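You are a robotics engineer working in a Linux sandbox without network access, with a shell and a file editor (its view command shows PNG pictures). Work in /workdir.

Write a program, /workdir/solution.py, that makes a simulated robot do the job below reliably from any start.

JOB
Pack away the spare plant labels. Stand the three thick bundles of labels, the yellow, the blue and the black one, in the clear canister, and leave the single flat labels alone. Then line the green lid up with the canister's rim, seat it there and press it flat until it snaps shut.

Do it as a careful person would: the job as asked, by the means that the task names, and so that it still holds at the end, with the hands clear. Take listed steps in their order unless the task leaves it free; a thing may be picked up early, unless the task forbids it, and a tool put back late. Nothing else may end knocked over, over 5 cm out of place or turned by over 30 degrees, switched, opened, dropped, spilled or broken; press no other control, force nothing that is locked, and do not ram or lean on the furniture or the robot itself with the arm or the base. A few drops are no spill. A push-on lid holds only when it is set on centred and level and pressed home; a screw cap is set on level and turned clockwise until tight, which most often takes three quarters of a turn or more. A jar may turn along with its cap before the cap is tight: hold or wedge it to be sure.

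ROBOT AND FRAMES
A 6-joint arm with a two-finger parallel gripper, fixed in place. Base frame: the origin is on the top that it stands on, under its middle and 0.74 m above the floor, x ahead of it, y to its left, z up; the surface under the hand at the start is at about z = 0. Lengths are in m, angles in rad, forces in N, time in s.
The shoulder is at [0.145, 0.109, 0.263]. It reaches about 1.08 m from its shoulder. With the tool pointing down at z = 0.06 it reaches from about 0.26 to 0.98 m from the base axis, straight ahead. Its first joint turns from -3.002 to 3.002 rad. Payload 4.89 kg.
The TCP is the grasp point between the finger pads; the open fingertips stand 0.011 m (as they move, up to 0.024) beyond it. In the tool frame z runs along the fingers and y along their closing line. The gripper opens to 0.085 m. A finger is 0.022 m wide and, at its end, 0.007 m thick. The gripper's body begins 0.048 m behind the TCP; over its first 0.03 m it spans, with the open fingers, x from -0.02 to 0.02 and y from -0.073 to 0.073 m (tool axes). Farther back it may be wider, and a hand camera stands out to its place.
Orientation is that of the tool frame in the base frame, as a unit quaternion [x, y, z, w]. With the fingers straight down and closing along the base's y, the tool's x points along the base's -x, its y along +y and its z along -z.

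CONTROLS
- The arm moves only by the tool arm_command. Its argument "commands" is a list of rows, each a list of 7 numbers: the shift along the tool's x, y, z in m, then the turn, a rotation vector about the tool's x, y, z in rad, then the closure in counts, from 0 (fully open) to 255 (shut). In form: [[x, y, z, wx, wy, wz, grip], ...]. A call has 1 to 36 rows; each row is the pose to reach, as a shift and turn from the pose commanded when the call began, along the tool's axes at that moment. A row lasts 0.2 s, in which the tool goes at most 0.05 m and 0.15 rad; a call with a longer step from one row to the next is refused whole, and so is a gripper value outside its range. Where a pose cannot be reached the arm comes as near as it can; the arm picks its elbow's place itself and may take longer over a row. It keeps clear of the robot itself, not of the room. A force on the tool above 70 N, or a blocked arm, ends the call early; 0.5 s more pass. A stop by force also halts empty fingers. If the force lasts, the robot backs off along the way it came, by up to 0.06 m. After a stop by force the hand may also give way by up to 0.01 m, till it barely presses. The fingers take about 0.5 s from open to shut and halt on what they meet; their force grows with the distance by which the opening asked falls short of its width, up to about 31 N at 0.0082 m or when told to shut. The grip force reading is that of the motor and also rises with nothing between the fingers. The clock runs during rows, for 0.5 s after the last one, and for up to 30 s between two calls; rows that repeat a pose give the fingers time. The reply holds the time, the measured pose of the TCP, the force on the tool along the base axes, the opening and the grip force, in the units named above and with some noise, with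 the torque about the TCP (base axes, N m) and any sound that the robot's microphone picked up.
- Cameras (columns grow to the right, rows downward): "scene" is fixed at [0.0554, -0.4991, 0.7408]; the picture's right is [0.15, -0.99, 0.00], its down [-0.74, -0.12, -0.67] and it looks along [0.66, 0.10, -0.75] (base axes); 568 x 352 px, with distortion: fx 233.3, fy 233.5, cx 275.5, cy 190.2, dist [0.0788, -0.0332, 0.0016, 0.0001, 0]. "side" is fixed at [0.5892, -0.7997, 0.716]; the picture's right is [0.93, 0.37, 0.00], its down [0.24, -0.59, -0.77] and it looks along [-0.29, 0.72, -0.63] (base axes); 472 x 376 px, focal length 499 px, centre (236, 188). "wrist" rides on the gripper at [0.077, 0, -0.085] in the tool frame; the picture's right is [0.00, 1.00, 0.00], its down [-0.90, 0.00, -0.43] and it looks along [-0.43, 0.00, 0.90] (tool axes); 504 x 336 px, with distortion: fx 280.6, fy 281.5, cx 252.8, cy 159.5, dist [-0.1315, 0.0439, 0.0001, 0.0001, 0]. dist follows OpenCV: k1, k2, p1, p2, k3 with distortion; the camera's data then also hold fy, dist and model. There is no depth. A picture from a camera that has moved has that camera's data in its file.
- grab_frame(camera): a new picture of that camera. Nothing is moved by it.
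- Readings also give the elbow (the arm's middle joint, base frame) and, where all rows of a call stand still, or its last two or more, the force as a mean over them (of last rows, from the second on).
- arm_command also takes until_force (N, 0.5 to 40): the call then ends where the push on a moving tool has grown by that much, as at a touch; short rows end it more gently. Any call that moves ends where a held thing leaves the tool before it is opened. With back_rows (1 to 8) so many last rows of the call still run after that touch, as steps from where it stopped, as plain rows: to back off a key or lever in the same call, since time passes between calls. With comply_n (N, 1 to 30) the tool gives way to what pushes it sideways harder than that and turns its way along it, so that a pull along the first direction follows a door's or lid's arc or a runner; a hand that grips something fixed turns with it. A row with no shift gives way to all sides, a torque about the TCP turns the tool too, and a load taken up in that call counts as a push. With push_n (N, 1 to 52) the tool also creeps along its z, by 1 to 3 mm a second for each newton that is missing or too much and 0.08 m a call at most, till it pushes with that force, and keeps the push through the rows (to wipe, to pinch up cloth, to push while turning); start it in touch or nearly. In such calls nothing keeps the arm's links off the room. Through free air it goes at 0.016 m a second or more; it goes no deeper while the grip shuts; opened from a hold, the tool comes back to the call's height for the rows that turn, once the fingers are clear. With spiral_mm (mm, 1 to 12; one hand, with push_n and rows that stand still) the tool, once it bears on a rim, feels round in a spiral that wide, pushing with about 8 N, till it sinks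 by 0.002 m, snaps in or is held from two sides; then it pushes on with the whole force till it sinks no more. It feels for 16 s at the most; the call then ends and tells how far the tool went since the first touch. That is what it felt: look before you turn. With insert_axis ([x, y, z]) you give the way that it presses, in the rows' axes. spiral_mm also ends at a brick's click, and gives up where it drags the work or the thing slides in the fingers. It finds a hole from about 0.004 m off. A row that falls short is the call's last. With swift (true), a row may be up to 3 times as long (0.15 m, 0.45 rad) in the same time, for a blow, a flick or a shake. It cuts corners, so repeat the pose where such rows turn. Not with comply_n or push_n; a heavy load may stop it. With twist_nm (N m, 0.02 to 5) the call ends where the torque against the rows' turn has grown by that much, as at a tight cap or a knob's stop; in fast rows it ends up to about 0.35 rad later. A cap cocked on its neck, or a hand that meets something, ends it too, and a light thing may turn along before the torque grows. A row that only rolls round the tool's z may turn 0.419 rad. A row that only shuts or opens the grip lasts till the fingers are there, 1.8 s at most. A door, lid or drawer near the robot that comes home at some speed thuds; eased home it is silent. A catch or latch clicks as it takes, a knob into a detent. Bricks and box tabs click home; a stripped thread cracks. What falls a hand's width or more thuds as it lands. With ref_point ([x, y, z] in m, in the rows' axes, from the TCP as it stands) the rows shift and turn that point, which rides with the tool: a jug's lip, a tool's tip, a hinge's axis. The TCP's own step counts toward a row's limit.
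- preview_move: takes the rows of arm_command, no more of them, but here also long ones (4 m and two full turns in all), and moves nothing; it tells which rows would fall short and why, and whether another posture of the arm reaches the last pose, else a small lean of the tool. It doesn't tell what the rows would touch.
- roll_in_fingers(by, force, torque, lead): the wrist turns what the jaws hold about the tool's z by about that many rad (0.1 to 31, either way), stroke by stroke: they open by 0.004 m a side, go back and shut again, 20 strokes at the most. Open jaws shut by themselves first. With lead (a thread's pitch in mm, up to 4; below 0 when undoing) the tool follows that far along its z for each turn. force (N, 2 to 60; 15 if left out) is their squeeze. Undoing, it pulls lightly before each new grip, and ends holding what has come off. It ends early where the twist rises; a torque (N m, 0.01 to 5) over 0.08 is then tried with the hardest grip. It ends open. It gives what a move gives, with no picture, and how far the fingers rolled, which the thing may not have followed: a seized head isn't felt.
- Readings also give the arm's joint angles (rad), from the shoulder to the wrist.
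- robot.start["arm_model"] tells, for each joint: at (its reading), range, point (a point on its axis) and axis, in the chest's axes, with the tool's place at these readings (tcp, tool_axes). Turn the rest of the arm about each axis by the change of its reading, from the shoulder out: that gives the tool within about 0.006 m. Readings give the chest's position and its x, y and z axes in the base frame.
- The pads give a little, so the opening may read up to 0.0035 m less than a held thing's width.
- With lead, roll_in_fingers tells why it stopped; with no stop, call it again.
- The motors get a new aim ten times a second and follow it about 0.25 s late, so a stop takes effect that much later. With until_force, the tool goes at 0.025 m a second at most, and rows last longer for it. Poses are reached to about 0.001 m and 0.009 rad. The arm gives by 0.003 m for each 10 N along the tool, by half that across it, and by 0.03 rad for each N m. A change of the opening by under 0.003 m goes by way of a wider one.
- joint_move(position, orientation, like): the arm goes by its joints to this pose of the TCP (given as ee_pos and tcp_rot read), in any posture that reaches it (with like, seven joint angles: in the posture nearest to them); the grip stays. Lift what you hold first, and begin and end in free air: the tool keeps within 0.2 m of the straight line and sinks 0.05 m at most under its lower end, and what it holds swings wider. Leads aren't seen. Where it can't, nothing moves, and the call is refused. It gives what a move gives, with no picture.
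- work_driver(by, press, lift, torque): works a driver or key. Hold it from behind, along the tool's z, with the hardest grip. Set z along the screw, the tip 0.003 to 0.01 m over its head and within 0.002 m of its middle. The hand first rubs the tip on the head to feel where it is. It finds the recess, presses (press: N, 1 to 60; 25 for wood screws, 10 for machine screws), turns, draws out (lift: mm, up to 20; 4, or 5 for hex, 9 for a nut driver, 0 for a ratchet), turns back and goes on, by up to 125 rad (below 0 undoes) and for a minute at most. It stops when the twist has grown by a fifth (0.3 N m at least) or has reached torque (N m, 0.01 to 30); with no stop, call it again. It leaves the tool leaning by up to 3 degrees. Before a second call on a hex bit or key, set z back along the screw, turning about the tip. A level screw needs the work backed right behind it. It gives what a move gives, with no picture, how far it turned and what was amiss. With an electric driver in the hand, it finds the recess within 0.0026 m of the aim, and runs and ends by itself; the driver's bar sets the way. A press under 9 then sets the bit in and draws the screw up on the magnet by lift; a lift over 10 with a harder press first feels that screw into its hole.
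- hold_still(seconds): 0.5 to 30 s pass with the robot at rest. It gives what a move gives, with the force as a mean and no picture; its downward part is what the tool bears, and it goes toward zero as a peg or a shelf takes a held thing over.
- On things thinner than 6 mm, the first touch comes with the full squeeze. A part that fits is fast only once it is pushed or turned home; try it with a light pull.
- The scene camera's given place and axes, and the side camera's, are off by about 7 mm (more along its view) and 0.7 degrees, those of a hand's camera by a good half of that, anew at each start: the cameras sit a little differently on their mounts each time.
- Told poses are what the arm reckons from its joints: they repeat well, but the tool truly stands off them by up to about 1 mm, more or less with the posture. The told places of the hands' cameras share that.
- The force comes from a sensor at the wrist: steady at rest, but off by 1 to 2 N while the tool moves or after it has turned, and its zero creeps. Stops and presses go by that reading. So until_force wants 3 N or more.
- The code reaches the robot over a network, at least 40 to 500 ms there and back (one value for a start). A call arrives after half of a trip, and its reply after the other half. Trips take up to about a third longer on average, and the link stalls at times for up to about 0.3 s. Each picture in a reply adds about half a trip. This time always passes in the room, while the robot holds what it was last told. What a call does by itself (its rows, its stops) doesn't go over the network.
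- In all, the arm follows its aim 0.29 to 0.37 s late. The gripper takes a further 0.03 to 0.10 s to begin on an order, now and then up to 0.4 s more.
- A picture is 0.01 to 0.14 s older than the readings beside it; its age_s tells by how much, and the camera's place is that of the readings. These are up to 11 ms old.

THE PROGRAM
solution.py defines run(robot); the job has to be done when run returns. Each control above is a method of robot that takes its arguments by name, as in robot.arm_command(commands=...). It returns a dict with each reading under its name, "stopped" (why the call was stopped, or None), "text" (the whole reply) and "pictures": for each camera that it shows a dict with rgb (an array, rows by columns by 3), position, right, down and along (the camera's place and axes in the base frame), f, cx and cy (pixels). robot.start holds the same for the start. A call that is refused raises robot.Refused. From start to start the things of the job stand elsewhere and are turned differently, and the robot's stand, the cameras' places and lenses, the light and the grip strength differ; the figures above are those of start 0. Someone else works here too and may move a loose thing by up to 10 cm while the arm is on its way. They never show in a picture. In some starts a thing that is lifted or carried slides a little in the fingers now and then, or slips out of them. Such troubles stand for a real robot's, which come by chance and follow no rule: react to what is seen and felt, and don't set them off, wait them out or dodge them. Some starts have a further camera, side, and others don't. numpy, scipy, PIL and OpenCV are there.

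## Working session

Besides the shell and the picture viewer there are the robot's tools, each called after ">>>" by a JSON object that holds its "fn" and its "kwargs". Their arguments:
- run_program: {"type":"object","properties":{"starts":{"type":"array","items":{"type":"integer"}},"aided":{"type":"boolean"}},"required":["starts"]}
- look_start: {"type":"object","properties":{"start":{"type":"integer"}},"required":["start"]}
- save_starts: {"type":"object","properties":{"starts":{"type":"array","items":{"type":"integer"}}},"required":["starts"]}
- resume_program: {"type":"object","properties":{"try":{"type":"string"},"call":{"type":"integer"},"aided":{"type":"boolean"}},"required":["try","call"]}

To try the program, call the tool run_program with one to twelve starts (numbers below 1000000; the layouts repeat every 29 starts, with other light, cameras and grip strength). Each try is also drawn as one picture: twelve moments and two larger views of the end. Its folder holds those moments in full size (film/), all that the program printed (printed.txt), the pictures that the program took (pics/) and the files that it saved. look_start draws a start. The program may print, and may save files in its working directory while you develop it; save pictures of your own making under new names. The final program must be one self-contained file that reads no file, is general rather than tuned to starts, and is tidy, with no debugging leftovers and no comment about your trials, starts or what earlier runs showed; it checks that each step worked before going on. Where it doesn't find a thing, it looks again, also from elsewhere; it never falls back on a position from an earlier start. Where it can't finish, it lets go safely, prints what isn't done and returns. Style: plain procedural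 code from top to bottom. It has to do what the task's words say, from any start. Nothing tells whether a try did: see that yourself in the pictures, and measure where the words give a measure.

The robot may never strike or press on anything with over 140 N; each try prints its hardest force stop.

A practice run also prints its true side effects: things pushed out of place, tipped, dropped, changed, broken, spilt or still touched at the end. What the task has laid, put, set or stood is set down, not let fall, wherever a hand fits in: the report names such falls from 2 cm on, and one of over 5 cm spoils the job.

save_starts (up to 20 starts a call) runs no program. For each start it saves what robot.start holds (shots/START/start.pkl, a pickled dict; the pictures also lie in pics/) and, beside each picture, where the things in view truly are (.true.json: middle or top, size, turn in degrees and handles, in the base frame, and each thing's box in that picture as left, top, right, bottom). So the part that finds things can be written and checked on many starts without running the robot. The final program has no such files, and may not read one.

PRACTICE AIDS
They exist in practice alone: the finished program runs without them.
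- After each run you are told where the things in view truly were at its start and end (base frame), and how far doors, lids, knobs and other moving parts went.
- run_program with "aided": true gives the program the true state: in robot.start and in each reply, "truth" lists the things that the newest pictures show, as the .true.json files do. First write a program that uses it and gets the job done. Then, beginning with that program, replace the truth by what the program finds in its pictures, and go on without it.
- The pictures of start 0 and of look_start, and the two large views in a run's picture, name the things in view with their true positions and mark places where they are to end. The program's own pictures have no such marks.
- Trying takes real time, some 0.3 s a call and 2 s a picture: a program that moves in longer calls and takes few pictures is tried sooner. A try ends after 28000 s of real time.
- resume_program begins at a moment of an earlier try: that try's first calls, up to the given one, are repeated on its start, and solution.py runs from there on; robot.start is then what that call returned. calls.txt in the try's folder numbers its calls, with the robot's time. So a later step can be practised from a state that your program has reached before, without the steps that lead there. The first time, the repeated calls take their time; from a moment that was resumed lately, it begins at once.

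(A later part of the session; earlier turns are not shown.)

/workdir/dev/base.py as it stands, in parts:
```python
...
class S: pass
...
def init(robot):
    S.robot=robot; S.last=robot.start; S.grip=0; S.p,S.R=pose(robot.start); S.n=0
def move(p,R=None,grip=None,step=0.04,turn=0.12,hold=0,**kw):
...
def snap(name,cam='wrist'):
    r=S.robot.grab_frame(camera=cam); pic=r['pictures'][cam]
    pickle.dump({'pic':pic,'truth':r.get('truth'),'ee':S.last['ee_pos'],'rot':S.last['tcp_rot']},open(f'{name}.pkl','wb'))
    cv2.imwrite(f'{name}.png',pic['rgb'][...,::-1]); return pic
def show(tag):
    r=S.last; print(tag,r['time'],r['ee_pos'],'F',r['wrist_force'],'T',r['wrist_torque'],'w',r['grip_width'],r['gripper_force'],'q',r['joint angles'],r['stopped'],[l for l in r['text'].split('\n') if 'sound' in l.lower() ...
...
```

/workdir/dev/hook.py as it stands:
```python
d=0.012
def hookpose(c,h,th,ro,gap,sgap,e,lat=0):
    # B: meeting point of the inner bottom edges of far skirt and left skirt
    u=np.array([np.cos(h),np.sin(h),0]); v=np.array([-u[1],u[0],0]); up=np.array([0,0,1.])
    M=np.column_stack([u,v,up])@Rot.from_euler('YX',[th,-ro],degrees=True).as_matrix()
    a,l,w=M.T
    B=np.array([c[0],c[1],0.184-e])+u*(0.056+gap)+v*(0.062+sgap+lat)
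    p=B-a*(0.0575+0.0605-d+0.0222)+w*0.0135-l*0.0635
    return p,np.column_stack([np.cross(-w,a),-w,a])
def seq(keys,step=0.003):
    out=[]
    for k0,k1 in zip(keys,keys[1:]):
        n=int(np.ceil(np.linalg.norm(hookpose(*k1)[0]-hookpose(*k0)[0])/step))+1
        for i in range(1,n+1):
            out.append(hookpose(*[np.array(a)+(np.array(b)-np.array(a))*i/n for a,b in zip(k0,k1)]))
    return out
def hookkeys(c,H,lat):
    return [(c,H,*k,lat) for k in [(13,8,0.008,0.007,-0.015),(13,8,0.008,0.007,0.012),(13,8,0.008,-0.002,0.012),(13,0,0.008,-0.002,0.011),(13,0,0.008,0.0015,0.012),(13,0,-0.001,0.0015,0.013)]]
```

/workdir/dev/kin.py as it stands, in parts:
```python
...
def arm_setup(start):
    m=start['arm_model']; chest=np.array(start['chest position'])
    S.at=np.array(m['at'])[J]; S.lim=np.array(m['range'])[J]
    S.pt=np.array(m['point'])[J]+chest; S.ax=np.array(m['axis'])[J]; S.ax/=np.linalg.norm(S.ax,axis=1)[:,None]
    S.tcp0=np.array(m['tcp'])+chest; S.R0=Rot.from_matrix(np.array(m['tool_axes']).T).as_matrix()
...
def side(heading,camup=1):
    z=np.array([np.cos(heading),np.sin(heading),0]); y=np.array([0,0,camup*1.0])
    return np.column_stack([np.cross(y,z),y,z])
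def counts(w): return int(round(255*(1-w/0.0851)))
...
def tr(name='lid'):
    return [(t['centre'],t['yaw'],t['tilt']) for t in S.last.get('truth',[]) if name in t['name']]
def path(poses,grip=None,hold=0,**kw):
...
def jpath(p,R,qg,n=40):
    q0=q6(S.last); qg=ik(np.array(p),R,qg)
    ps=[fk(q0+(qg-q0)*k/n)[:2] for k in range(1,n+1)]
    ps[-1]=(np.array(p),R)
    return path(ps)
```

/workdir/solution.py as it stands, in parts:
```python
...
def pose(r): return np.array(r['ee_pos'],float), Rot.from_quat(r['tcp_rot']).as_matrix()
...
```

View /workdir/runs/016_start1/film.png

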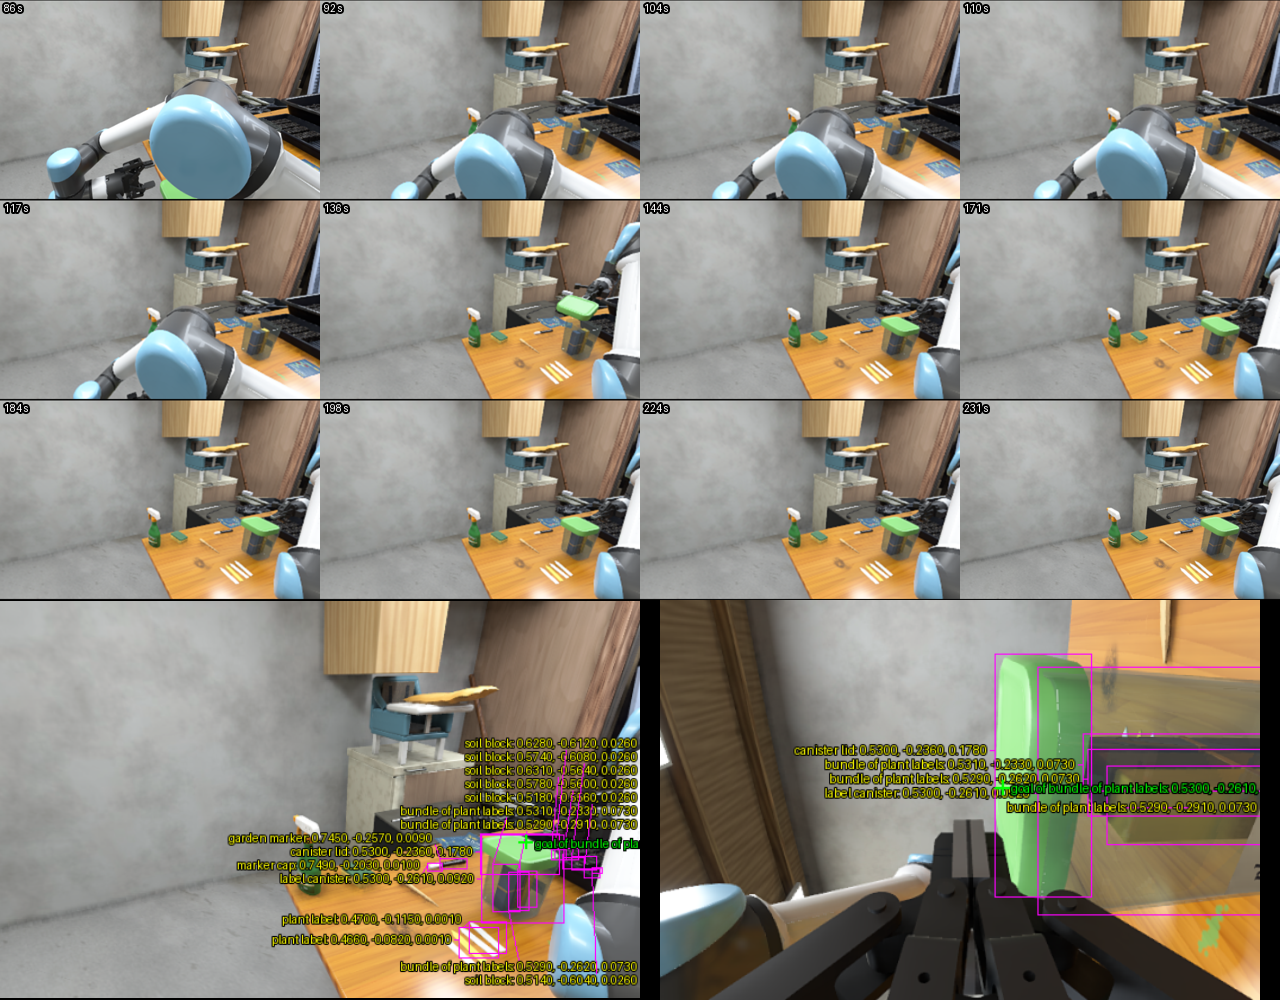

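```bash
cd /workdir; cat > dev/e14.py <<'EOF'
def brief(*xs): return ' | '.join(str(x).replace('(','').replace(')','').replace('[','').replace(']','').replace(',','') for x in xs)
def run(robot):
    global d
    init(robot); arm_setup(robot.start)
    R=side(-np.pi/2,-1); face=0.3105
    for d in (0.004,0.0035,0.003,0.0045):
        face-=0.003
        move([0.45,0.36,0.011],R,grip=255)
        move([0.45,face+0.024,0.011],R,step=0.004,hold=1); t=tr()
        move([0.45,face+0.034,0.0135],R); move(S.p,grip=counts(0.034),hold=1)
        move([0.45,face-d+0.0222,0.0135],R,step=0.005); move(S.p,grip=255,hold=3); 
        snap('g%d'%(d*1e4)); print(d,round(face,4),brief(t,S.last['grip_width'],tr()))
        if S.last['grip_width']<0.01: face-=0.009
        if d!=0.0045: move(S.p,grip=counts(0.034),hold=2); move([0.45,0.36,0.0135],R)
    move(S.p+[0,0,0.31],R,step=0.02); snap('a')
    c=[0.529,-0.262]; h=np.radians(89)
    p,R=hookpose(c,h,13,8,0.008,0.007,-0.08)
    jpath(p,R,[-1.066,1.083,0.943,0.455,1.066,1.571]); show('over')
    for lat,fwd,yaw in [(0,0,0),(0.002,0,0),(-0.003,0,0),(0,0.002,0),(0,-0.003,0),(0,0,1.5),(0,0,-1.5)]:
        H=h+np.radians(yaw); cc=np.array(c)+fwd*np.array([np.cos(H),np.sin(H)])
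        keys=[(cc,H,*k,lat) for k in [(11,7,0.008,0.007,-0.015),(11,7,0.008,0.007,0.011),(11,7,0.008,-0.002,0.011),(11,0,0.008,-0.002,0.010),(11,0,0.008,0.0015,0.010),(11,0,-0.002,0.0015,0.010),(1,0,-0.002,0.0015,0.010),(0,0,0.0005,0.0015,0.015)]]
        move(*hookpose(*keys[0])); t0=tr()
        path(seq(keys[:6])); t1=tr(),tr('label can'); f0=S.last['wrist_force'][2]; path(seq(keys[5:]))
        print(lat,fwd,yaw,brief(t0,t1,(tr(),tr('label can'))),round(S.last['wrist_force'][2]-f0,1),S.last['grip_width'])
        if S.last['grip_width']<0.01: break
        path(seq([keys[-1],(cc,H,0,0,0.0005,0.0015,-0.02,lat)],0.005))
        cc=tr('label can')[0]; c=cc[0][:2]; h=np.radians(cc[1]+90)
EOF
cat dev/base.py dev/kin.py dev/hook.py dev/e14.py > solution.py
```

```text
(no output)
```

>>> {"fn": "resume_program", "kwargs": {"try": "runs/007_start1", "call": 49, "aided": true}}

```text
start 1: the program ran to its end; ended at 246 s after 66 calls; force stops 1, the hardest at 79 N; side effects: canister/cap is still touched; picture: runs/017_start1/film.png
truly, at the start (base frame, m): bundle of plant labels middle [0.452, 0.051, 0.069], turned 21.0 degrees; label canister middle [0.529, -0.262, 0.092], turned -1.0 degrees; bundle of plant labels middle [0.301, -0.177, 0.069], turned 88.0 degrees; bundle of plant labels middle [0.385, -0.126, 0.069], turned -156.0 degrees; plant mister trigger middle [0.829, 0.235, 0.18], turned to -0.0 degrees (shut 0.0, open 20.0); plant mister middle [0.8, 0.225, 0.112], turned -160.0 degrees; canister lid middle [0.45, 0.19, 0.014], turned 180.0 degrees
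truly, at the end (base frame, m): bundle of plant labels middle [0.533, -0.296, 0.073], turned 90.0 degrees; label canister middle [0.534, -0.263, 0.092], turned -1.0 degrees; bundle of plant labels middle [0.534, -0.265, 0.073], turned 89.0 degrees; bundle of plant labels middle [0.536, -0.234, 0.073], turned -91.0 degrees; canister lid middle [0.533, -0.264, 0.219], turned -1.0 degrees; seed packet middle [0.371, -0.388, 0.001], turned -4.0 degrees; soil block middle [0.518, -0.556, 0.026], turned 176.0 degrees; soil block middle [0.578, -0.56, 0.026], turned 175.0 degrees; garden marker middle [0.745, -0.257, 0.009], turned 176.0 degrees; soil block middle [0.631, -0.564, 0.026], turned 177.0 degrees; plant label middle [0.47, -0.115, 0.001], turned 178.0 degrees; soil block middle [0.574, -0.608, 0.026], turned 177.0 degrees; marker cap middle [0.749, -0.203, 0.01], turned 176.0 degrees; soil block middle [0.628, -0.612, 0.026], turned 176.0 degrees; plant label middle [0.466, -0.082, 0.001], turned -175.0 degrees; seed packet middle [0.817, -0.394, 0.02], turned -175.0 degrees
truly, parts that move: plant mister trigger turns from 0 (shut) to 20 (open) degrees: -0 at the start, -0 to -0 on the way, -0 at the end
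0.004 0.3075 0.45 0.248 0.014 180.0 0 | 0.0269 | 0.45 0.247 0.014 180.0 1
0.0035 0.3045 0.45 0.244 0.014 180.0 0 | 0.0273 | 0.45 0.244 0.015 180.0 2
0.003 0.3015 0.45 0.241 0.014 180.0 0 | 0.0269 | 0.45 0.241 0.014 180.0 1
0.0045 0.2985 0.45 0.238 0.014 180.0 0 | 0.0269 | 0.45 0.238 0.014 180.0 1
over 151.7 [0.5204, -0.3259, 0.3139] F [4.1, 0.9, -6.8] T [0.82, 0.24, 0.74] w 0.0269 20.6 q [-1.075, 0.801, 0.0, 1.012, 0.499, 1.072, 1.557] None []
0 0 0 0.522 -0.25 0.229 1.0 12 | 0.53 -0.262 0.198 -1.0 10 0.53 -0.263 0.092 -1.0 0 | 0.53 -0.263 0.181 -1.0 1 0.53 -0.263 0.092 -1.0 0 -0.3 0.0269
0.002 0 0 0.521 -0.25 0.23 0.0 12 | 0.529 -0.262 0.197 -1.0 10 0.53 -0.265 0.092 -2.0 0 | 0.529 -0.263 0.181 -1.0 1 0.529 -0.263 0.092 -1.0 0 1.9 0.0269
-0.003 0 0 0.525 -0.251 0.229 0.0 12 | 0.532 -0.262 0.197 -1.0 10 0.531 -0.268 0.095 -2.0 3 | 0.533 -0.264 0.181 -1.0 1 0.533 -0.263 0.092 -1.0 0 -4.2 0.0273
STOP stopped in row 12: the force on the tool passed it
0 0.002 0 0.526 -0.249 0.23 1.0 12 | 0.534 -0.261 0.198 -1.0 10 0.534 -0.269 0.094 -3.0 3 | 0.534 -0.265 0.212 -1.0 3 0.534 -0.268 0.094 -3.0 3 3.1 0.0273
0 -0.003 0 0.527 -0.252 0.233 -1.0 11 | 0.535 -0.263 0.201 -2.0 9 0.534 -0.263 0.093 -2.0 1 | 0.534 -0.265 0.185 -2.0 2 0.534 -0.263 0.093 -2.0 1 0.4 0.0273
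0 0 1.5 0.526 -0.25 0.233 1.0 12 | 0.534 -0.261 0.2 -1.0 9 0.533 -0.263 0.092 -1.0 0 | 0.534 -0.263 0.185 0.0 2 0.533 -0.263 0.092 0.0 0 1.9 0.0273
0 0 -1.5 0.526 -0.251 0.233 0.0 12 | 0.533 -0.262 0.2 -1.0 9 0.534 -0.263 0.092 -1.0 0 | 0.534 -0.264 0.185 -1.0 2 0.534 -0.263 0.092 -1.0 0 0.0 0.0273
```

```bash
cd /workdir; cat > dev/list2.py <<'EOF'
import pickle,json,glob,numpy as np
for s in range(29):
    st=pickle.load(open(f'shots/{s}/start.pkl','rb'))
    seen={}
    for f in glob.glob(f'shots/{s}/pics/*.true.json'):
        T=json.load(open(f))
        T=T if isinstance(T,list) else T.get('things',T)
        for t in T:
            c=t.get('centre') or t.get('middle') or t.get('top')
            if any(k in t['name'] for k in ('bundle','canister','blocker')) or t['name']=='plant mister': seen[(t['name'],tuple(c))]=t
    def pol(c): return '%d/%.2f'%(np.degrees(np.arctan2(c[1],c[0])),np.hypot(*c[:2]))
    ab={'bundle of plant labels':'B','label canister':'C','canister lid':'L','plant mister':'M'}
    print(s,'ee',pol(st['ee_pos']),st['ee_pos'][2],'|',' '.join(ab.get(k[0],'X')+pol(k[1])+('y%d'%seen[k]['yaw'] if k[0] in('label canister','canister lid') else '') for k in sorted(seen)),'| cam',' '.join(pol(p['position']) for n,p in st['pictures'].items() if n!='wrist'))
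EOF
python3 dev/list2.py; python3 -c "
import json;print(json.dumps(json.load(open('/workdir/shots/0/pics/000_wrist.true.json')))[:600])"
```

```text
0 ee -20/0.56 0.4828 | B-47/0.33 B-10/0.49 B-17/0.61 C-50/0.57y174 | cam -83/0.50 -53/0.99
1 ee 23/0.62 0.4455 | B-30/0.35 B-18/0.41 B6/0.45 L22/0.49y180 C-26/0.59y-1 M15/0.83 | cam 83/0.50 -89/0.76
2 ee -41/0.52 0.4014 | B-63/0.34 B-31/0.38 B-12/0.76 C-58/0.63y-19 | cam -58/0.76 -63/0.97
3 ee 5/0.63 0.4498 | B-50/0.44 B-24/0.59 B-27/0.73 L-4/0.60y135 C-49/0.62y-46 | cam 50/0.64 -93/0.77
4 ee 39/0.63 0.4242 | B-36/0.38 B26/0.50 B13/0.63 L37/0.56y180 C-13/0.52y167 | cam 65/0.55 -11/1.11
5 ee 11/0.44 0.4124 | B-48/0.37 B-33/0.55 B-15/0.53 L-4/0.60y135 C-48/0.57y-133 | cam 70/0.68 -99/0.51
6 ee -26/0.49 0.4619 | B-40/0.39 B-21/0.54 B1/0.66 C-32/0.76y96 | cam -58/0.76 -49/1.02
7 ee 1/0.48 0.4163 | B-35/0.31 B-36/0.39 B15/0.62 L22/0.49y180 C-27/0.47y78 | cam 70/0.68 -117/0.49
8 ee -62/0.43 0.453 | B-44/0.32 B-9/0.40 B-10/0.74 C-45/0.46y-18 | cam -71/0.68 -75/0.96
9 ee -48/0.58 0.4062 | B-54/0.46 B-1/0.47 B-38/0.62 C-63/0.56y24 | cam -83/0.50 -120/0.69
10 ee -56/0.53 0.4193 | B-68/0.53 B-18/0.39 B-26/0.61 C-65/0.63y-167 | cam 50/0.64 -91/0.90
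11 ee 0/0.59 0.4383 | B-47/0.51 B-22/0.60 B-9/0.76 L-4/0.60y135 C-53/0.61y44 | cam 65/0.54 -100/0.64
12 ee 5/0.57 0.5016 | B-30/0.35 B-14/0.36 B-12/0.63 C-22/0.66y-154 | cam 65/0.54 -20/1.12
13 ee -3/0.47 0.4402 | B-60/0.31 B-18/0.43 B-32/0.65 L-12/0.54y135 C-55/0.50y39 | cam 51/0.63 -113/0.52
14 ee -23/0.49 0.4394 | B-68/0.54 B-39/0.37 B-23/0.74 L-12/0.54y135 C-55/0.66y-126 | cam 71/0.68 -111/0.62
15 ee 0/0.50 0.4884 | B-40/0.41 B-11/0.46 B-21/0.61 C-44/0.63y26 | cam -71/0.68 -80/0.75
16 ee -58/0.60 0.4245 | B-49/0.51 B-28/0.38 B-36/0.81 C-59/0.61y-148 | cam 50/0.64 22/0.80
17 ee -21/0.58 0.4052 | B-41/0.38 B-11/0.34 B-20/0.73 L-4/0.60y135 C-45/0.60y-157 | cam -83/0.50 -89/0.68
18 ee -53/0.56 0.4827 | B-57/0.40 B-18/0.48 B-20/0.82 C-46/0.60y-5 | cam 50/0.64 -75/1.06
19 ee -12/0.44 0.465 | B-52/0.35 B-18/0.44 B-28/0.57 C-63/0.61y75 | cam 50/0.64 -81/0.90
20 ee -19/0.51 0.5009 | B-38/0.37 B-30/0.36 B-12/0.74 C-59/0.63y-58 | cam -85/0.65 -55/1.00
21 ee -64/0.55 0.4815 | B-49/0.31 B-12/0.39 B-13/0.69 C-51/0.51y-155 | cam -51/0.64 -67/0.89
22 ee -12/0.64 0.4402 | B-49/0.31 B-12/0.39 B-6/0.72 L-4/0.60y135 C-50/0.61y38 M-17/0.91 | cam 50/0.63 -85/0.75
23 ee -1/0.55 0.4599 | B52/0.51 B8/0.36 B7/0.56 C17/0.62y-58 | cam -70/0.68 -12/1.09
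24 ee -9/0.51 0.4182 | B-62/0.47 B-9/0.34 B-13/0.45 L-4/0.60y135 C-45/0.43y-151 | cam 71/0.68 -30/0.88
25 ee -81/0.53 0.4404 | B-54/0.41 B-43/0.56 B-5/0.44 C-56/0.65y-129 | cam -85/0.65 -62/1.01
26 ee -11/0.55 0.4098 | B-41/0.48 B-16/0.43 B-13/0.67 L-4/0.60y135 C-58/0.55y99 | cam 57/0.76 -86/0.94
27 ee -1/0.56 0.4124 | B-65/0.52 B-25/0.58 B-25/0.70 L-7/0.56y135 C-54/0.63y98 | cam 58/0.76 -86/0.86
28 ee -7/0.45 0.4311 | B-46/0.40 B-4/0.36 B-21/0.76 L-4/0.60y135 C-60/0.54y19 | cam -71/0.68 -68/0.89
{"time_s": 0.0, "things": [{"name": "bundle of plant labels", "centre": [0.588, -0.18, 0.069], "size": [0.025, 0.031, 0.138], "yaw": -57.0, "tilt": 0, "foot_top_z": [0.0, 0.138], "box": [249, 89, 271, 128]}, {"name": "label canister", "centre": [0.363, -0.44, 0.092], "size": [0.124, 0.112, 0.184], "yaw": 174.0, "tilt": 0, "foot_top_z": [0.0, 0.184], "box": [9, -24, 143, 17]}, {"name": "bundle of plant labels", "centre": [0.224, -0.248, 0.069], "size": [0.025, 0.031, 0.138], "yaw": 169.0, "tilt": 0, "foot_top_z": [0.0, 0.138]}, {"name": "bundle of plant labels", "centre": [0.479, -0.091, 0.069]
```

```bash
cd /workdir; cat dev/grid.py; python3 dev/grid.py out/a.png 3 1 shots/16/pics/*side.png shots/12/pics/*side.png shots/4/pics/*side.png shots/23/pics/*side.png shots/24/pics/*side.png shots/6/pics/*side.png
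```

```text
import sys,cv2,numpy as np
def grid(files,out,cols=3,scale=1.0):
    ims=[cv2.imread(f) if isinstance(f,str) else f for f in files]
    ims=[cv2.resize(i,None,fx=scale,fy=scale,interpolation=cv2.INTER_CUBIC) for i in ims]
    H=max(i.shape[0] for i in ims);W=max(i.shape[1] for i in ims)
    ims=[cv2.copyMakeBorder(i,0,H-i.shape[0],0,W-i.shape[1],cv2.BORDER_CONSTANT) for i in ims]
    for i,f in zip(ims,files):
        if isinstance(f,str): cv2.putText(i,f.split('/')[-1][:-4],(3,14),0,0.5,(0,255,255),1)
    while len(ims)%cols: ims.append(ims[0]*0)
    cv2.imwrite(out,np.vstack([np.hstack(ims[i:i+cols]) for i in range(0,len(ims),cols)]))
if __name__=='__main__': grid(sys.argv[4:],sys.argv[1],int(sys.argv[2]),float(sys.argv[3]))
```

View /workdir/out/a.png

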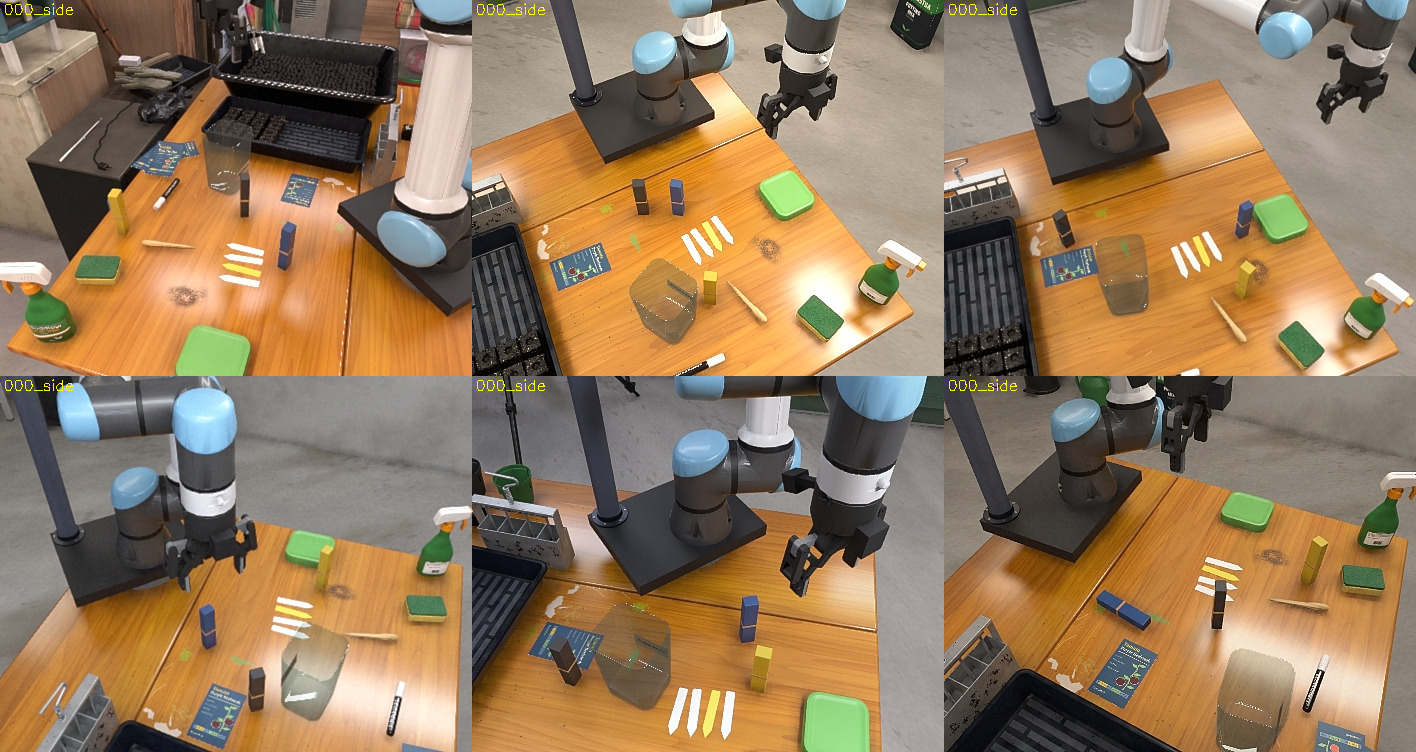

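```bash
mkdir -p /workdir/src && cd /workdir && cat > src/a_head.py <<'EOF'
"""Stand three bundles of plant labels in a clear canister, then seat its lid and snap it shut."""
from types import SimpleNamespace

import cv2
import numpy as np
from scipy import ndimage
from scipy.optimize import least_squares
from scipy.spatial.transform import Rotation

UP = np.array([0.0, 0.0, 1.0])
BUNDLE = np.array([0.025, 0.031, 0.138])
CANISTER = np.array([0.124, 0.112, 0.184])
LID = np.array([0.133, 0.121, 0.027])
FULL_OPENING = 0.0851
TIP = 0.0222                      # fingertips beyond the TCP at an opening near 0.03 m
SHUT_TIP = 0.024
CAMERA_IN_TOOL = np.array([0.077, 0.0, -0.085])
TRAVEL_Z = 0.38

S = SimpleNamespace()             # the robot, its last reply and what is known of the scene


class Trouble(Exception):
    """A step cannot be finished."""


# ---------------------------------------------------------------- geometry

def wrap(angle, period=2 * np.pi):
    return (angle + period / 2) % period - period / 2


def heading(angle):
    return np.array([np.cos(angle), np.sin(angle), 0.0])


def bearing(vector):
    return np.arctan2(vector[1], vector[0])


def turn(vector):
    return cv2.Rodrigues(np.asarray(vector, float))[0]


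def turn_vector(R):
    return Rotation.from_matrix(R).as_rotvec()


def at_height(point, z):
    return np.array([point[0], point[1], z])


def pointing_down(yaw):
    """Fingers down; the camera looks along yaw and the jaws close across it."""
    return np.column_stack([-heading(yaw), heading(yaw + np.pi / 2), -UP])


EOF
cat > src/b_arm.py <<'EOF'
# ---------------------------------------------------------------- arm

JOINTS = [0, 1, 3, 4, 5, 6]       # the readings that belong to real joints


def load_arm_model(start):
    model, chest = start["arm_model"], np.array(start["chest position"])
    axes = np.array(model["axis"])[JOINTS]
    S.arm = SimpleNamespace(
        zero=np.array(model["at"])[JOINTS], limits=np.array(model["range"])[JOINTS],
        points=np.array(model["point"])[JOINTS] + chest,
        axes=axes / np.linalg.norm(axes, axis=1, keepdims=True),
        tcp=np.array(model["tcp"]) + chest,
        tool=Rotation.from_matrix(np.array(model["tool_axes"]).T).as_matrix())


def forward(q):
    """Tool place and axes, and each joint's point and axis, at joint angles q."""
    R, shift, points, axes = np.eye(3), np.zeros(3), [], []
    for point, axis, angle in zip(S.arm.points, S.arm.axes, q - S.arm.zero):
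        points.append(R @ point + shift)
        axes.append(R @ axis)
        Q = turn(axis * angle)
        shift, R = shift + R @ (point - Q @ point), R @ Q
    return R @ S.arm.tcp + shift, R @ S.arm.tool, np.array(points), np.array(axes)


def inverse(p, R, seed):
    """Joint angles near seed that reach the pose, or None."""
    q = np.array(seed, float)
    for _ in range(40):
        place, tool, points, axes = forward(q)
        error = np.r_[p - place, 0.3 * turn_vector(R @ tool.T)]
        if np.linalg.norm(error) < 2e-4:
            middle = S.arm.limits.mean(1)
            q = wrap(q - middle) + middle
            inside = (q > S.arm.limits[:, 0] + 0.04) & (q < S.arm.limits[:, 1] - 0.04)
            return q if inside.all() else None
        J = np.vstack([np.cross(axes, place - points).T, 0.3 * axes.T])
        step = np.linalg.solve(J.T @ J + 1e-5 * np.eye(6), J.T @ error)
        q += step / max(1.0, np.abs(step).max() / 0.5)
    return None


def overhand(p, R):
    """Joint angles of the usual posture, with the hand hanging from the wrist."""
    base = bearing(p) - 0.3
    return inverse(p, R, [base, 0.2, 1.5, 1.3, np.pi / 2, wrap(base - bearing(-R[:, 0]))])


def joints():
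    return np.array(S.reply["joint angles"])[JOINTS]


def tool_pose():
    return np.array(S.reply["ee_pos"], float), Rotation.from_quat(S.reply["tcp_rot"]).as_matrix()


def follow(poses, rest=1, **options):
    """Run through the poses, one a row. Returns why the arm stopped early, or None."""
    poses = list(poses) + [poses[-1]] * rest
    while poses:
        p0, R0 = tool_pose()
        rows = [[*map(float, R0.T @ (p - p0)), *map(float, turn_vector(R0.T @ R)), S.grip]
                for p, R in poses[:36]]
        S.reply = S.robot.arm_command(commands=rows, **options)
        if S.reply["stopped"]:
            return S.reply["stopped"]
        poses = poses[36:]
    return None


def line(start, end, step=0.03, swing=0.1):
    (p0, R0), (p1, R1) = start, end
    w = turn_vector(R0.T @ R1)
    n = int(max(np.linalg.norm(p1 - p0) / step, np.linalg.norm(w) / swing)) + 1
    return [(p0 + (p1 - p0) * k / n, R0 @ turn(w * k / n)) for k in range(1, n + 1)]


def move(p, R=None, step=0.03, **options):
    now = tool_pose()
    return follow(line(now, (np.array(p, float), now[1] if R is None else R), step), **options)


def arc(q_goal, step=0.035, swing=0.11):
    """Poses on the way to q_goal: round the base at an even height, turning as the joints do."""
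    q0 = joints()
    ends = np.array([[np.hypot(*p[:2]), bearing(p), p[2]] for p in (forward(q0)[0], forward(q_goal)[0])])
    poses, last = [], tool_pose()
    for share in np.linspace(0, 1, 201)[1:]:
        radius, angle, z = ends[0] + share * (ends[1] - ends[0])
        p, R = radius * heading(angle) + z * UP, forward(q0 + share * (q_goal - q0))[1]
        if np.linalg.norm(p - last[0]) > step or np.linalg.norm(turn_vector(last[1].T @ R)) > swing:
            poses.append((p, R))
            last = p, R
    return poses


def travel(p, R, q_goal=None):
    """Cross the table above everything on it, then come down on the pose."""
    high = at_height(p, max(p[2], TRAVEL_Z))
    q_goal = overhand(high, R) if q_goal is None else inverse(high, R, q_goal)
    if q_goal is None:
        raise Trouble("a pose is out of reach")
    here = tool_pose()[0]
    stopped = move(at_height(here, TRAVEL_Z)) if here[2] < TRAVEL_Z - 0.01 else None
    stopped = stopped or follow(arc(q_goal) + [(high, R)])
    return stopped or move(p, R)


def set_grip(opening):
    """Open the jaws to this width, or shut them with 0. Returns the width reached."""
    S.grip = int(round(255 * (1 - opening / FULL_OPENING)))
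    S.reply = S.robot.arm_command(commands=[[0.0] * 6 + [S.grip]] * 4)
    return S.reply["grip_width"]


EOF
cat > dev/c1.py <<'EOF'
import pickle
def shot(tag):
    r=S.robot.grab_frame(camera='wrist'); pic=r['pictures']['wrist']; S.n+=1
    S.log.append(dict(tag=tag,pic=pic,truth=r.get('truth'),ee=S.reply['ee_pos'],rot=S.reply['tcp_rot'],grip=S.reply['grip_width'],q=S.reply['joint angles']))
    return [t for t in r.get('truth',[]) if 'bundle' in t['name'] or 'canister' in t['name']]
def near(T,name,c):
    T=[t for t in T if name in t['name']]
    return min(T,key=lambda t:np.linalg.norm(np.array(t['centre'])-c)) if T else None
def fmt(t): return t and '%.3f %.3f %.3f y%d t%d'%(*t['centre'],t['yaw'],t['tilt'])
def survey():
    T=[]
    for look,azs in ((1,(-78,-53,-28,-3,22)),(-1,(65,40,15,-10,-35,-55))):
        for az in np.radians(azs):
            R=pointing_down(az+look*np.pi/2)
            s=travel(0.55*heading(az)+0.6*UP-R@CAMERA_IN_TOOL,R)
            if s: print('survey',s[:60])
            for t in shot('survey'):
                if all(np.linalg.norm(np.array(t['centre'])-o['centre'])>0.01 for o in T): T.append(t)
    return T
def clear(p,R,can,others):
    pts=np.array([[x,y,z] for x in(-.018,.018) for y,z in((-.066,-.035),(.066,-.035),(-.04,.02),(.04,.02))])@R.T+p
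    loc=(pts-can['centre'])@turn(UP*np.radians(can['yaw']))
    d=np.linalg.norm(np.maximum(np.abs(loc[:,:2])-[.04,.034],0),axis=1)-.022
    return d.min()
def work():
    T=survey()
    can=near(T,'label can',0); bs=[t for t in T if 'bundle' in t['name']]
    slots=[(-.015,-.030),(.012,-.001),(.032,.0285)]
    for b in bs:
        if b['tilt']>20: print('lying',b); continue
        for k in range(3):
            c=np.array(b['centre']); opts=[]
            for yaw in np.radians(b['yaw'])+np.array([0,np.pi]):
                R=pointing_down(yaw); q=overhand(at_height(c,0.15),R)
                if q is not None: opts.append((abs(q[5]),yaw))
            R=pointing_down(min(opts)[1])
            if clear(at_height(c,.1485),R,can,[])<0.004: print('blocked',fmt(b),fmt(can)); b=None; break
            set_grip(0.055)
            travel(at_height(c,0.28),R); b1=near(shot('pre'),'bundle',c)
            if np.linalg.norm(b1['centre']-c)>0.003: print('moved at pre',fmt(b),fmt(b1)); b=b1; continue
            move(at_height(c,0.19),R); b1=near(shot('low'),'bundle',c)
            if np.linalg.norm(b1['centre']-c)>0.003: print('moved at low',fmt(b),fmt(b1)); b=b1; continue
            break
        if b is None: continue
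        move(at_height(c,0.1485),R,step=0.015); e=tool_pose()[0]-at_height(c,0.1485); w=set_grip(0); shot('grasp')
        s=move(at_height(c,TRAVEL_Z),R); h=near(shot('held'),'bundle',tool_pose()[0]-0.08*UP)
        def rel(h): p,Q=tool_pose(); return np.round(1000*Q.T@(h['centre']-p)).astype(int),h['tilt']
        if s: print('lift',s[:50],S.reply['ee_pos'],fmt(h)); set_grip(0.06); continue
        r0=rel(h)
        for k in range(3):
            cc=np.array(can['centre']); yaw=np.radians(can['yaw'])+np.pi/2
            if k==0 and len(slots)==3: ref=bearing(cc)
            yaw=ref+wrap(yaw-ref,np.pi); ref=yaw; u=heading(yaw); R=pointing_down(yaw)
            s=travel(at_height(cc+u*slots[0][0],TRAVEL_Z-0.02),R); T=shot('over'); c1=near(T,'label can',0)
            if s or np.linalg.norm(c1['centre']-cc)<0.003: break
            print('can moved',fmt(can),fmt(c1)); can=c1
        h=near(T,'bundle',tool_pose()[0]-0.08*UP)
        if s: print('carry',s[:50],S.reply['ee_pos'],fmt(h)); set_grip(0.06); continue
        r1=rel(h); a,z=slots.pop(0)
        s=move(at_height(cc+u*a,0.28),R,step=0.02); T=shot('mid'); r2=rel(near(T,'bundle',tool_pose()[0]-0.08*UP))
        s=s or follow(line(tool_pose(),(at_height(cc+u*(a+z)/2,0.20),R),0.015)+line((at_height(cc+u*(a+z)/2,0.20),R),(at_height(cc+u*z,0.175),R),0.005))
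        s2=move(at_height(cc+u*z,0.14),R,step=0.003,until_force=5); zt=S.reply['ee_pos'][2]
        set_grip(0.038); move(at_height(tool_pose()[0],0.30),step=0.02); T=shot('after')
        print(np.round(e*1000,1),w,*r0,*r1,*r2,s and s[:40],zt,fmt(near(T,'bundle',cc+u*z)),'|',fmt(near(T,'label can',0)))
def run(robot):
    S.robot,S.reply,S.grip,S.n,S.log=robot,robot.start,0,0,[]
    load_arm_model(robot.start)
    try: work()
    finally: pickle.dump(S.log,open('log.pkl','wb'))
EOF
cat src/a_head.py src/b_arm.py dev/c1.py > solution.py
```

```text
(no output)
```

>>> {"fn": "run_program", "kwargs": {"starts": [0,2,4,6], "aided": true}}

```text
start 0: the program ran to its end; ended at 168 s after 98 calls; force stops 0; side effects: none; picture: runs/018_start0/film.png
truly, at the start (base frame, m): bundle of plant labels middle [0.588, -0.18, 0.069], turned -57.0 degrees; label canister middle [0.363, -0.44, 0.092], turned 174.0 degrees; bundle of plant labels middle [0.224, -0.248, 0.069], turned 169.0 degrees; bundle of plant labels middle [0.479, -0.091, 0.069], turned 156.0 degrees
truly, at the end (base frame, m): bundle of plant labels middle [0.365, -0.409, 0.073], turned -96.0 degrees; label canister middle [0.363, -0.44, 0.092], turned 174.0 degrees; bundle of plant labels middle [0.363, -0.438, 0.073], turned 84.0 degrees; bundle of plant labels middle [0.361, -0.467, 0.073], turned 84.0 degrees; garden marker middle [0.487, -0.567, 0.009], turned 131.0 degrees; marker cap middle [0.528, -0.532, 0.01], turned 131.0 degrees; plant label middle [0.392, -0.272, 0.001], turned 133.0 degrees; wooden dibber middle [0.56, -0.373, 0.007], turned -141.0 degrees; plant label middle [0.413, -0.246, 0.001], turned 140.0 degrees; seed packet middle [0.129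, -0.395, 0.001], turned -49.0 degrees; seed packet middle [0.441, -0.715, 0.02], turned 140.0 degrees; soil block middle [0.154, -0.663, 0.026], turned 130.0 degrees; plant label middle [0.433, -0.22, 0.001], turned 133.0 degrees; soil block middle [0.115, -0.618, 0.026], turned 131.0 degrees; soil block middle [0.189, -0.703, 0.026], turned 132.0 degrees; soil block middle [0.225, -0.744, 0.026], turned 131.0 degrees
[ 0.8 -0.3 -0.2] 0.03 [ 1  0 80] 1 [ 1  1 80] 0 [ 1  0 80] 0 None 0.1527 0.365 -0.409 0.073 y-96 t0 | 0.363 -0.440 0.092 y174 t0
[ 0.  -0.2 -0.1] 0.03 [ 0  0 80] 0 [ 0  0 79] 0 [ 0  0 79] 0 None 0.1526 0.363 -0.438 0.073 y84 t0 | 0.363 -0.440 0.092 y174 t0
[ 0.3 -0.3  0.3] 0.03 [ 0  0 80] 0 [ 1  0 80] 0 [ 1  0 80] 0 None 0.153 0.361 -0.467 0.073 y84 t0 | 0.363 -0.440 0.092 y174 t0

start 2: the program ran to its end; ended at 156 s after 89 calls; force stops 0; side effects: none; picture: runs/018_start2/film.png
truly, at the start (base frame, m): bundle of plant labels middle [0.745, -0.167, 0.069], turned 47.0 degrees; label canister middle [0.327, -0.54, 0.092], turned -19.0 degrees; bundle of plant labels middle [0.15, -0.304, 0.069], turned -167.0 degrees; bundle of plant labels middle [0.325, -0.202, 0.069], turned -175.0 degrees; plant label middle [0.357, -0.308, 0.001], turned 133.0 degrees; plant label middle [0.378, -0.281, 0.001], turned 140.0 degrees; plant label middle [0.398, -0.255, 0.001], turned 133.0 degrees; plant label middle [0.419, -0.229, 0.001], turned 138.0 degrees; wooden dibber middle [0.525, -0.408, 0.007], turned -141.0 degrees
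truly, at the end (base frame, m): bundle of plant labels middle [0.337, -0.511, 0.073], turned -109.0 degrees; label canister middle [0.327, -0.54, 0.092], turned -19.0 degrees; bundle of plant labels middle [0.327, -0.539, 0.073], turned -109.0 degrees; bundle of plant labels middle [0.344, -0.29, 0.017], turned -151.0 degrees; plant label middle [0.398, -0.255, 0.001], turned 133.0 degrees; plant label middle [0.378, -0.281, 0.001], turned 140.0 degrees; plant label middle [0.419, -0.229, 0.001], turned 138.0 degrees; plant label middle [0.353, -0.312, 0.001], turned 140.0 degrees; canister lid middle [0.559, -0.078, 0.014], turned 135.0 degrees; wooden dibber middle [0.525, -0.408, 0.007], turned -141.0 degrees; seed packet middle [0.094, -0.431, 0.001], turned -49.0 degrees
truly, parts that move: plant mister trigger turns from 0 (shut) to 20 (open) degrees: -0 at the start, -0 to -0 on the way, -0 at the end; soil blocker plunger slides from 0 (shut) to 53 (open) mm: -0 at the start, -0 to -0 on the way, -0 at the end
[ 0.6 -0.3  0.1] 0.03 [ 0  0 80] 0 [ 0  0 80] 0 [ 1  0 80] 1 None 0.153 0.337 -0.511 0.073 y-109 t0 | 0.327 -0.540 0.092 y-19 t0
[0.4 0.3 0.1] 0.03 [ 0  0 79] 0 [-1 -1 80] 0 [ 0  1 80] 0 None 0.153 0.327 -0.539 0.073 y-109 t0 | 0.327 -0.540 0.092 y-19 t0
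lift stopped in row 7: the held thing left the tool; th [0.3253, -0.2022, 0.2977] 0.344 -0.290 0.017 y-151 t90

start 4: the program ran to its end; ended at 167 s after 98 calls; force stops 0; side effects: none; picture: runs/018_start4/film.png
truly, at the start (base frame, m): bundle of plant labels middle [0.61, 0.147, 0.069], turned -65.0 degrees; label canister middle [0.506, -0.122, 0.092], turned 167.0 degrees; bundle of plant labels middle [0.303, -0.222, 0.069], turned -160.0 degrees; bundle of plant labels middle [0.451, 0.223, 0.069], turned -172.0 degrees; canister lid middle [0.45, 0.34, 0.014], turned 180.0 degrees; plant mister trigger middle [0.829, 0.385, 0.18], turned to -0.0 degrees (shut 0.0, open 20.0)
truly, at the end (base frame, m): bundle of plant labels middle [0.512, -0.093, 0.073], turned -103.0 degrees; label canister middle [0.506, -0.122, 0.092], turned 167.0 degrees; bundle of plant labels middle [0.506, -0.121, 0.073], turned 77.0 degrees; bundle of plant labels middle [0.5, -0.151, 0.073], turned 77.0 degrees; seed packet middle [0.371, -0.238, 0.001], turned -4.0 degrees; plant label middle [0.47, 0.035, 0.001], turned 178.0 degrees; plant label middle [0.466, 0.068, 0.001], turned -175.0 degrees; soil block middle [0.518, -0.406, 0.026], turned 176.0 degrees; garden marker middle [0.745, -0.107, 0.009], turned 176.0 degrees; soil block middle [0.578, -0.41, 0.026], turned 175.0 degrees; plant label middle [0.462, 0.101, 0.001], turned 178.0 degrees; marker cap middle [0.749, -0.053, 0.01], turned 176.0 degrees; soil block middle [0.631, -0.414, 0.026], turned 176.0 degrees; soil block middle [0.514, -0.454, 0.026], turned 176.0 degrees; plant label middle [0.458, 0.134, 0.001], turned -177.0 degrees; wooden dibber middle [0.66,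 0.083, 0.007], turned -96.0 degrees
truly, parts that move: plant mister trigger turns from 0 (shut) to 20 (open) degrees: -0 at the start, -0 to -0 on the way, -0 at the end; soil blocker plunger slides from 0 (shut) to 53 (open) mm: -0 at the start, -0 to -0 on the way, -0 at the end; seed packet flap turns from 0 (shut) to 180 (open) degrees: 0 at the start, 0 to 0 on the way, 0 at the end
[0.1 0.1 0.5] 0.03 [-1 -1 80] 0 [ 0  0 80] 0 [-1  0 80] 0 None 0.1532 0.512 -0.093 0.073 y-103 t0 | 0.506 -0.122 0.092 y167 t0
[-0.3 -0.5 -0.1] 0.03 [-1  0 80] 0 [ 0  0 80] 0 [ 0  0 80] 0 None 0.153 0.506 -0.121 0.073 y77 t0 | 0.506 -0.122 0.092 y167 t0
[-0.2 -0.2 -0.3] 0.03 [-1  0 80] 0 [-1  0 80] 0 [-1  0 79] 0 None 0.1524 0.500 -0.151 0.073 y77 t0 | 0.506 -0.122 0.092 y167 t0

start 6: the program ran to its end; ended at 121 s after 68 calls; force stops 0; side effects: none; picture: runs/018_start6/film.png
truly, at the start (base frame, m): bundle of plant labels middle [0.664, 0.02, 0.069], turned 60.0 degrees; label canister middle [0.643, -0.403, 0.092], turned 96.0 degrees; bundle of plant labels middle [0.505, -0.194, 0.069], turned 22.0 degrees; bundle of plant labels middle [0.297, -0.255, 0.013], turned 170.0 degrees
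truly, at the end (base frame, m): bundle of plant labels middle [0.583, 0.068, 0.016], turned 60.0 degrees; label canister middle [0.643, -0.403, 0.092], turned 96.0 degrees; bundle of plant labels middle [0.612, -0.407, 0.073], turned 6.0 degrees; bundle of plant labels middle [0.297, -0.255, 0.013], turned 170.0 degrees; soil block middle [0.578, -0.56, 0.026], turned 175.0 degrees; soil block middle [0.631, -0.564, 0.026], turned 176.0 degrees; soil block middle [0.518, -0.556, 0.026], turned 176.0 degrees; soil block middle [0.685, -0.568, 0.026], turned 176.0 degrees; soil block middle [0.573, -0.608, 0.026], turned 177.0 degrees; soil block middle [0.627, -0.612, 0.026], turned 176.0 degrees; garden marker middle [0.745, -0.257, 0.009], turned 176.0 degrees; soil block middle [0.68, -0.616, 0.026], turned 177.0 degrees; soil block middle [0.514, -0.604, 0.026], turned 176.0 degrees; seed packet middle [0.817, -0.394, 0.02], turned -175.0 degrees; seed packet middle [0.806, -0.466, 0.003], turned 124.0 degrees; soil block middle [0.569, -0.656, 0.026], turned 175.0 degrees
truly, parts that move: soil blocker plunger slides from 0 (shut) to 53 (open) mm: -0 at the start, -0 to -0 on the way, -0 at the end; plant mister trigger turns from 0 (shut) to 20 (open) degrees: -0 at the start, -0 to -0 on the way, -0 at the end
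carry stopped in row 1: the held thing left the tool; th [0.6647, 0.0183, 0.3801] 0.583 0.068 0.016 y60 t90
[0.6 0.2 0. ] 0.0301 [ 1 -1 80] 1 [ 2 -1 79] 0 [ 2 -1 80] 0 None 0.1528 0.612 -0.407 0.073 y6 t0 | 0.643 -0.403 0.092 y96 t0
lying {'name': 'bundle of plant labels', 'centre': [0.297, -0.255, 0.013], 'size': [0.025, 0.031, 0.138], 'yaw': 170.0, 'tilt': 90, 'foot_top_z': [0.0, 0.025]}
```

```bash
cd /workdir; ls runs/018_start2 | head; cat > dev/c2.py <<'EOF'
def work():
    T=survey()
    bs=[t for t in T if 'bundle' in t['name']]
    def rel(h): p,Q=tool_pose(); return np.round(1000*Q.T@(h['centre']-p)).astype(int),h['tilt']
    for b in bs:
        if b['tilt']>20: continue
        c=np.array(b['centre']); opts=[]
        for yaw in np.radians(b['yaw'])+np.array([0,np.pi]):
            q=overhand(at_height(c,0.15),pointing_down(yaw))
            if q is not None: opts.append((abs(q[5]),yaw))
        R=pointing_down(min(opts)[1]); set_grip(0.055)
        travel(at_height(c,0.28),R); b1=near(shot('pre'),'bundle',c)
        move(at_height(c,0.115),R,step=0.015); w=set_grip(0); out=[w,S.reply['gripper_force']]
        for p in (at_height(c,TRAVEL_Z),at_height(c*0.9,TRAVEL_Z),at_height(c,TRAVEL_Z),at_height(c,0.14)):
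            s=move(p,R); h=near(shot('held'),'bundle',tool_pose()[0]-0.05*UP); out+=[*rel(h),s and s[:150]]
            if s: break
        print(*out)
        if not s: move(at_height(c,0.10),R,step=0.003,until_force=5)
        set_grip(0.06); move(at_height(c,0.3),R)
EOF
cat src/a_head.py src/b_arm.py dev/c1.py dev/c2.py > solution.py
```

```text
calls.txt
film
film.png
log.pkl
pics
printed.txt
solution.py
```

>>> {"fn": "run_program", "kwargs": {"starts": [2,6], "aided": true}}

```text
start 2: the program ran to its end; ended at 162 s after 86 calls; force stops 0; side effects: none; picture: runs/019_start2/film.png
truly, at the start (base frame, m): bundle of plant labels middle [0.745, -0.167, 0.069], turned 47.0 degrees; label canister middle [0.327, -0.54, 0.092], turned -19.0 degrees; bundle of plant labels middle [0.15, -0.304, 0.069], turned -167.0 degrees; bundle of plant labels middle [0.325, -0.202, 0.069], turned -175.0 degrees; plant label middle [0.357, -0.308, 0.001], turned 133.0 degrees; plant label middle [0.378, -0.281, 0.001], turned 140.0 degrees; plant label middle [0.398, -0.255, 0.001], turned 133.0 degrees; plant label middle [0.419, -0.229, 0.001], turned 138.0 degrees; wooden dibber middle [0.525, -0.408, 0.007], turned -141.0 degrees
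truly, at the end (base frame, m): bundle of plant labels middle [0.745, -0.166, 0.069], turned 47.0 degrees; label canister middle [0.327, -0.54, 0.092], turned -19.0 degrees; bundle of plant labels middle [0.15, -0.303, 0.069], turned -167.0 degrees; bundle of plant labels middle [0.324, -0.203, 0.069], turned -175.0 degrees; plant label middle [0.398, -0.255, 0.001], turned 133.0 degrees; plant label middle [0.378, -0.281, 0.001], turned 140.0 degrees; plant label middle [0.419, -0.229, 0.001], turned 138.0 degrees; plant label middle [0.357, -0.308, 0.001], turned 133.0 degrees; canister lid middle [0.559, -0.078, 0.014], turned 135.0 degrees; wooden dibber middle [0.525, -0.408, 0.007], turned -141.0 degrees; seed packet middle [0.094, -0.431, 0.001], turned -49.0 degrees
truly, parts that move: plant mister trigger turns from 0 (shut) to 20 (open) degrees: -0 at the start, -0 to -0 on the way, -0 at the end; soil blocker plunger slides from 0 (shut) to 53 (open) mm: -0 at the start, -0 to -0 on the way, -0 at the end
0.03 33.6 [-1  0 52] 0 None [-1  0 52] 0 None [ 0  0 52] 0 None [-1  0 53] 0 None
0.03 33.6 [ 0  0 46] 0 None [ 0  0 46] 0 None [ 0  0 46] 0 None [ 0  0 46] 0 None
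0.03 33.6 [ 0  0 48] 0 None [ 1  0 48] 0 None [ 1  0 48] 0 None [ 0  0 48] 0 None

start 6: the program ran to its end; ended at 104 s after 54 calls; force stops 0; side effects: none; picture: runs/019_start6/film.png
truly, at the start (base frame, m): bundle of plant labels middle [0.664, 0.02, 0.069], turned 60.0 degrees; label canister middle [0.643, -0.403, 0.092], turned 96.0 degrees; bundle of plant labels middle [0.505, -0.194, 0.069], turned 22.0 degrees; bundle of plant labels middle [0.297, -0.255, 0.013], turned 170.0 degrees
truly, at the end (base frame, m): bundle of plant labels middle [0.664, 0.019, 0.069], turned 60.0 degrees; label canister middle [0.643, -0.403, 0.092], turned 96.0 degrees; bundle of plant labels middle [0.507, -0.2, 0.069], turned 22.0 degrees; bundle of plant labels middle [0.297, -0.255, 0.013], turned 170.0 degrees; plant label middle [0.47, -0.115, 0.001], turned 178.0 degrees; plant label middle [0.466, -0.082, 0.001], turned -175.0 degrees; plant label middle [0.462, -0.049, 0.001], turned 178.0 degrees; plant label middle [0.458, -0.016, 0.001], turned -177.0 degrees; wooden dibber middle [0.66, -0.067, 0.007], turned -96.0 degrees; marker cap middle [0.749, -0.203, 0.01], turned 176.0 degrees; seed packet middle [0.371, -0.388, 0.001], turned -4.0 degrees; garden marker middle [0.745, -0.257, 0.009], turned 176.0 degrees
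truly, parts that move: soil blocker plunger slides from 0 (shut) to 53 (open) mm: -0 at the start, -0 to -0 on the way, -0 at the end; plant mister trigger turns from 0 (shut) to 20 (open) degrees: -0 at the start, -0 to -0 on the way, -0 at the end
0.0301 35.8 [  0   0 285] 0 stopped in row 10: the held thing left the tool; the commanded pose is now the measured one
0.0301 35.9 [  0  -6 227] 0 stopped in row 8: the held thing left the tool; the commanded pose is now the measured one
```

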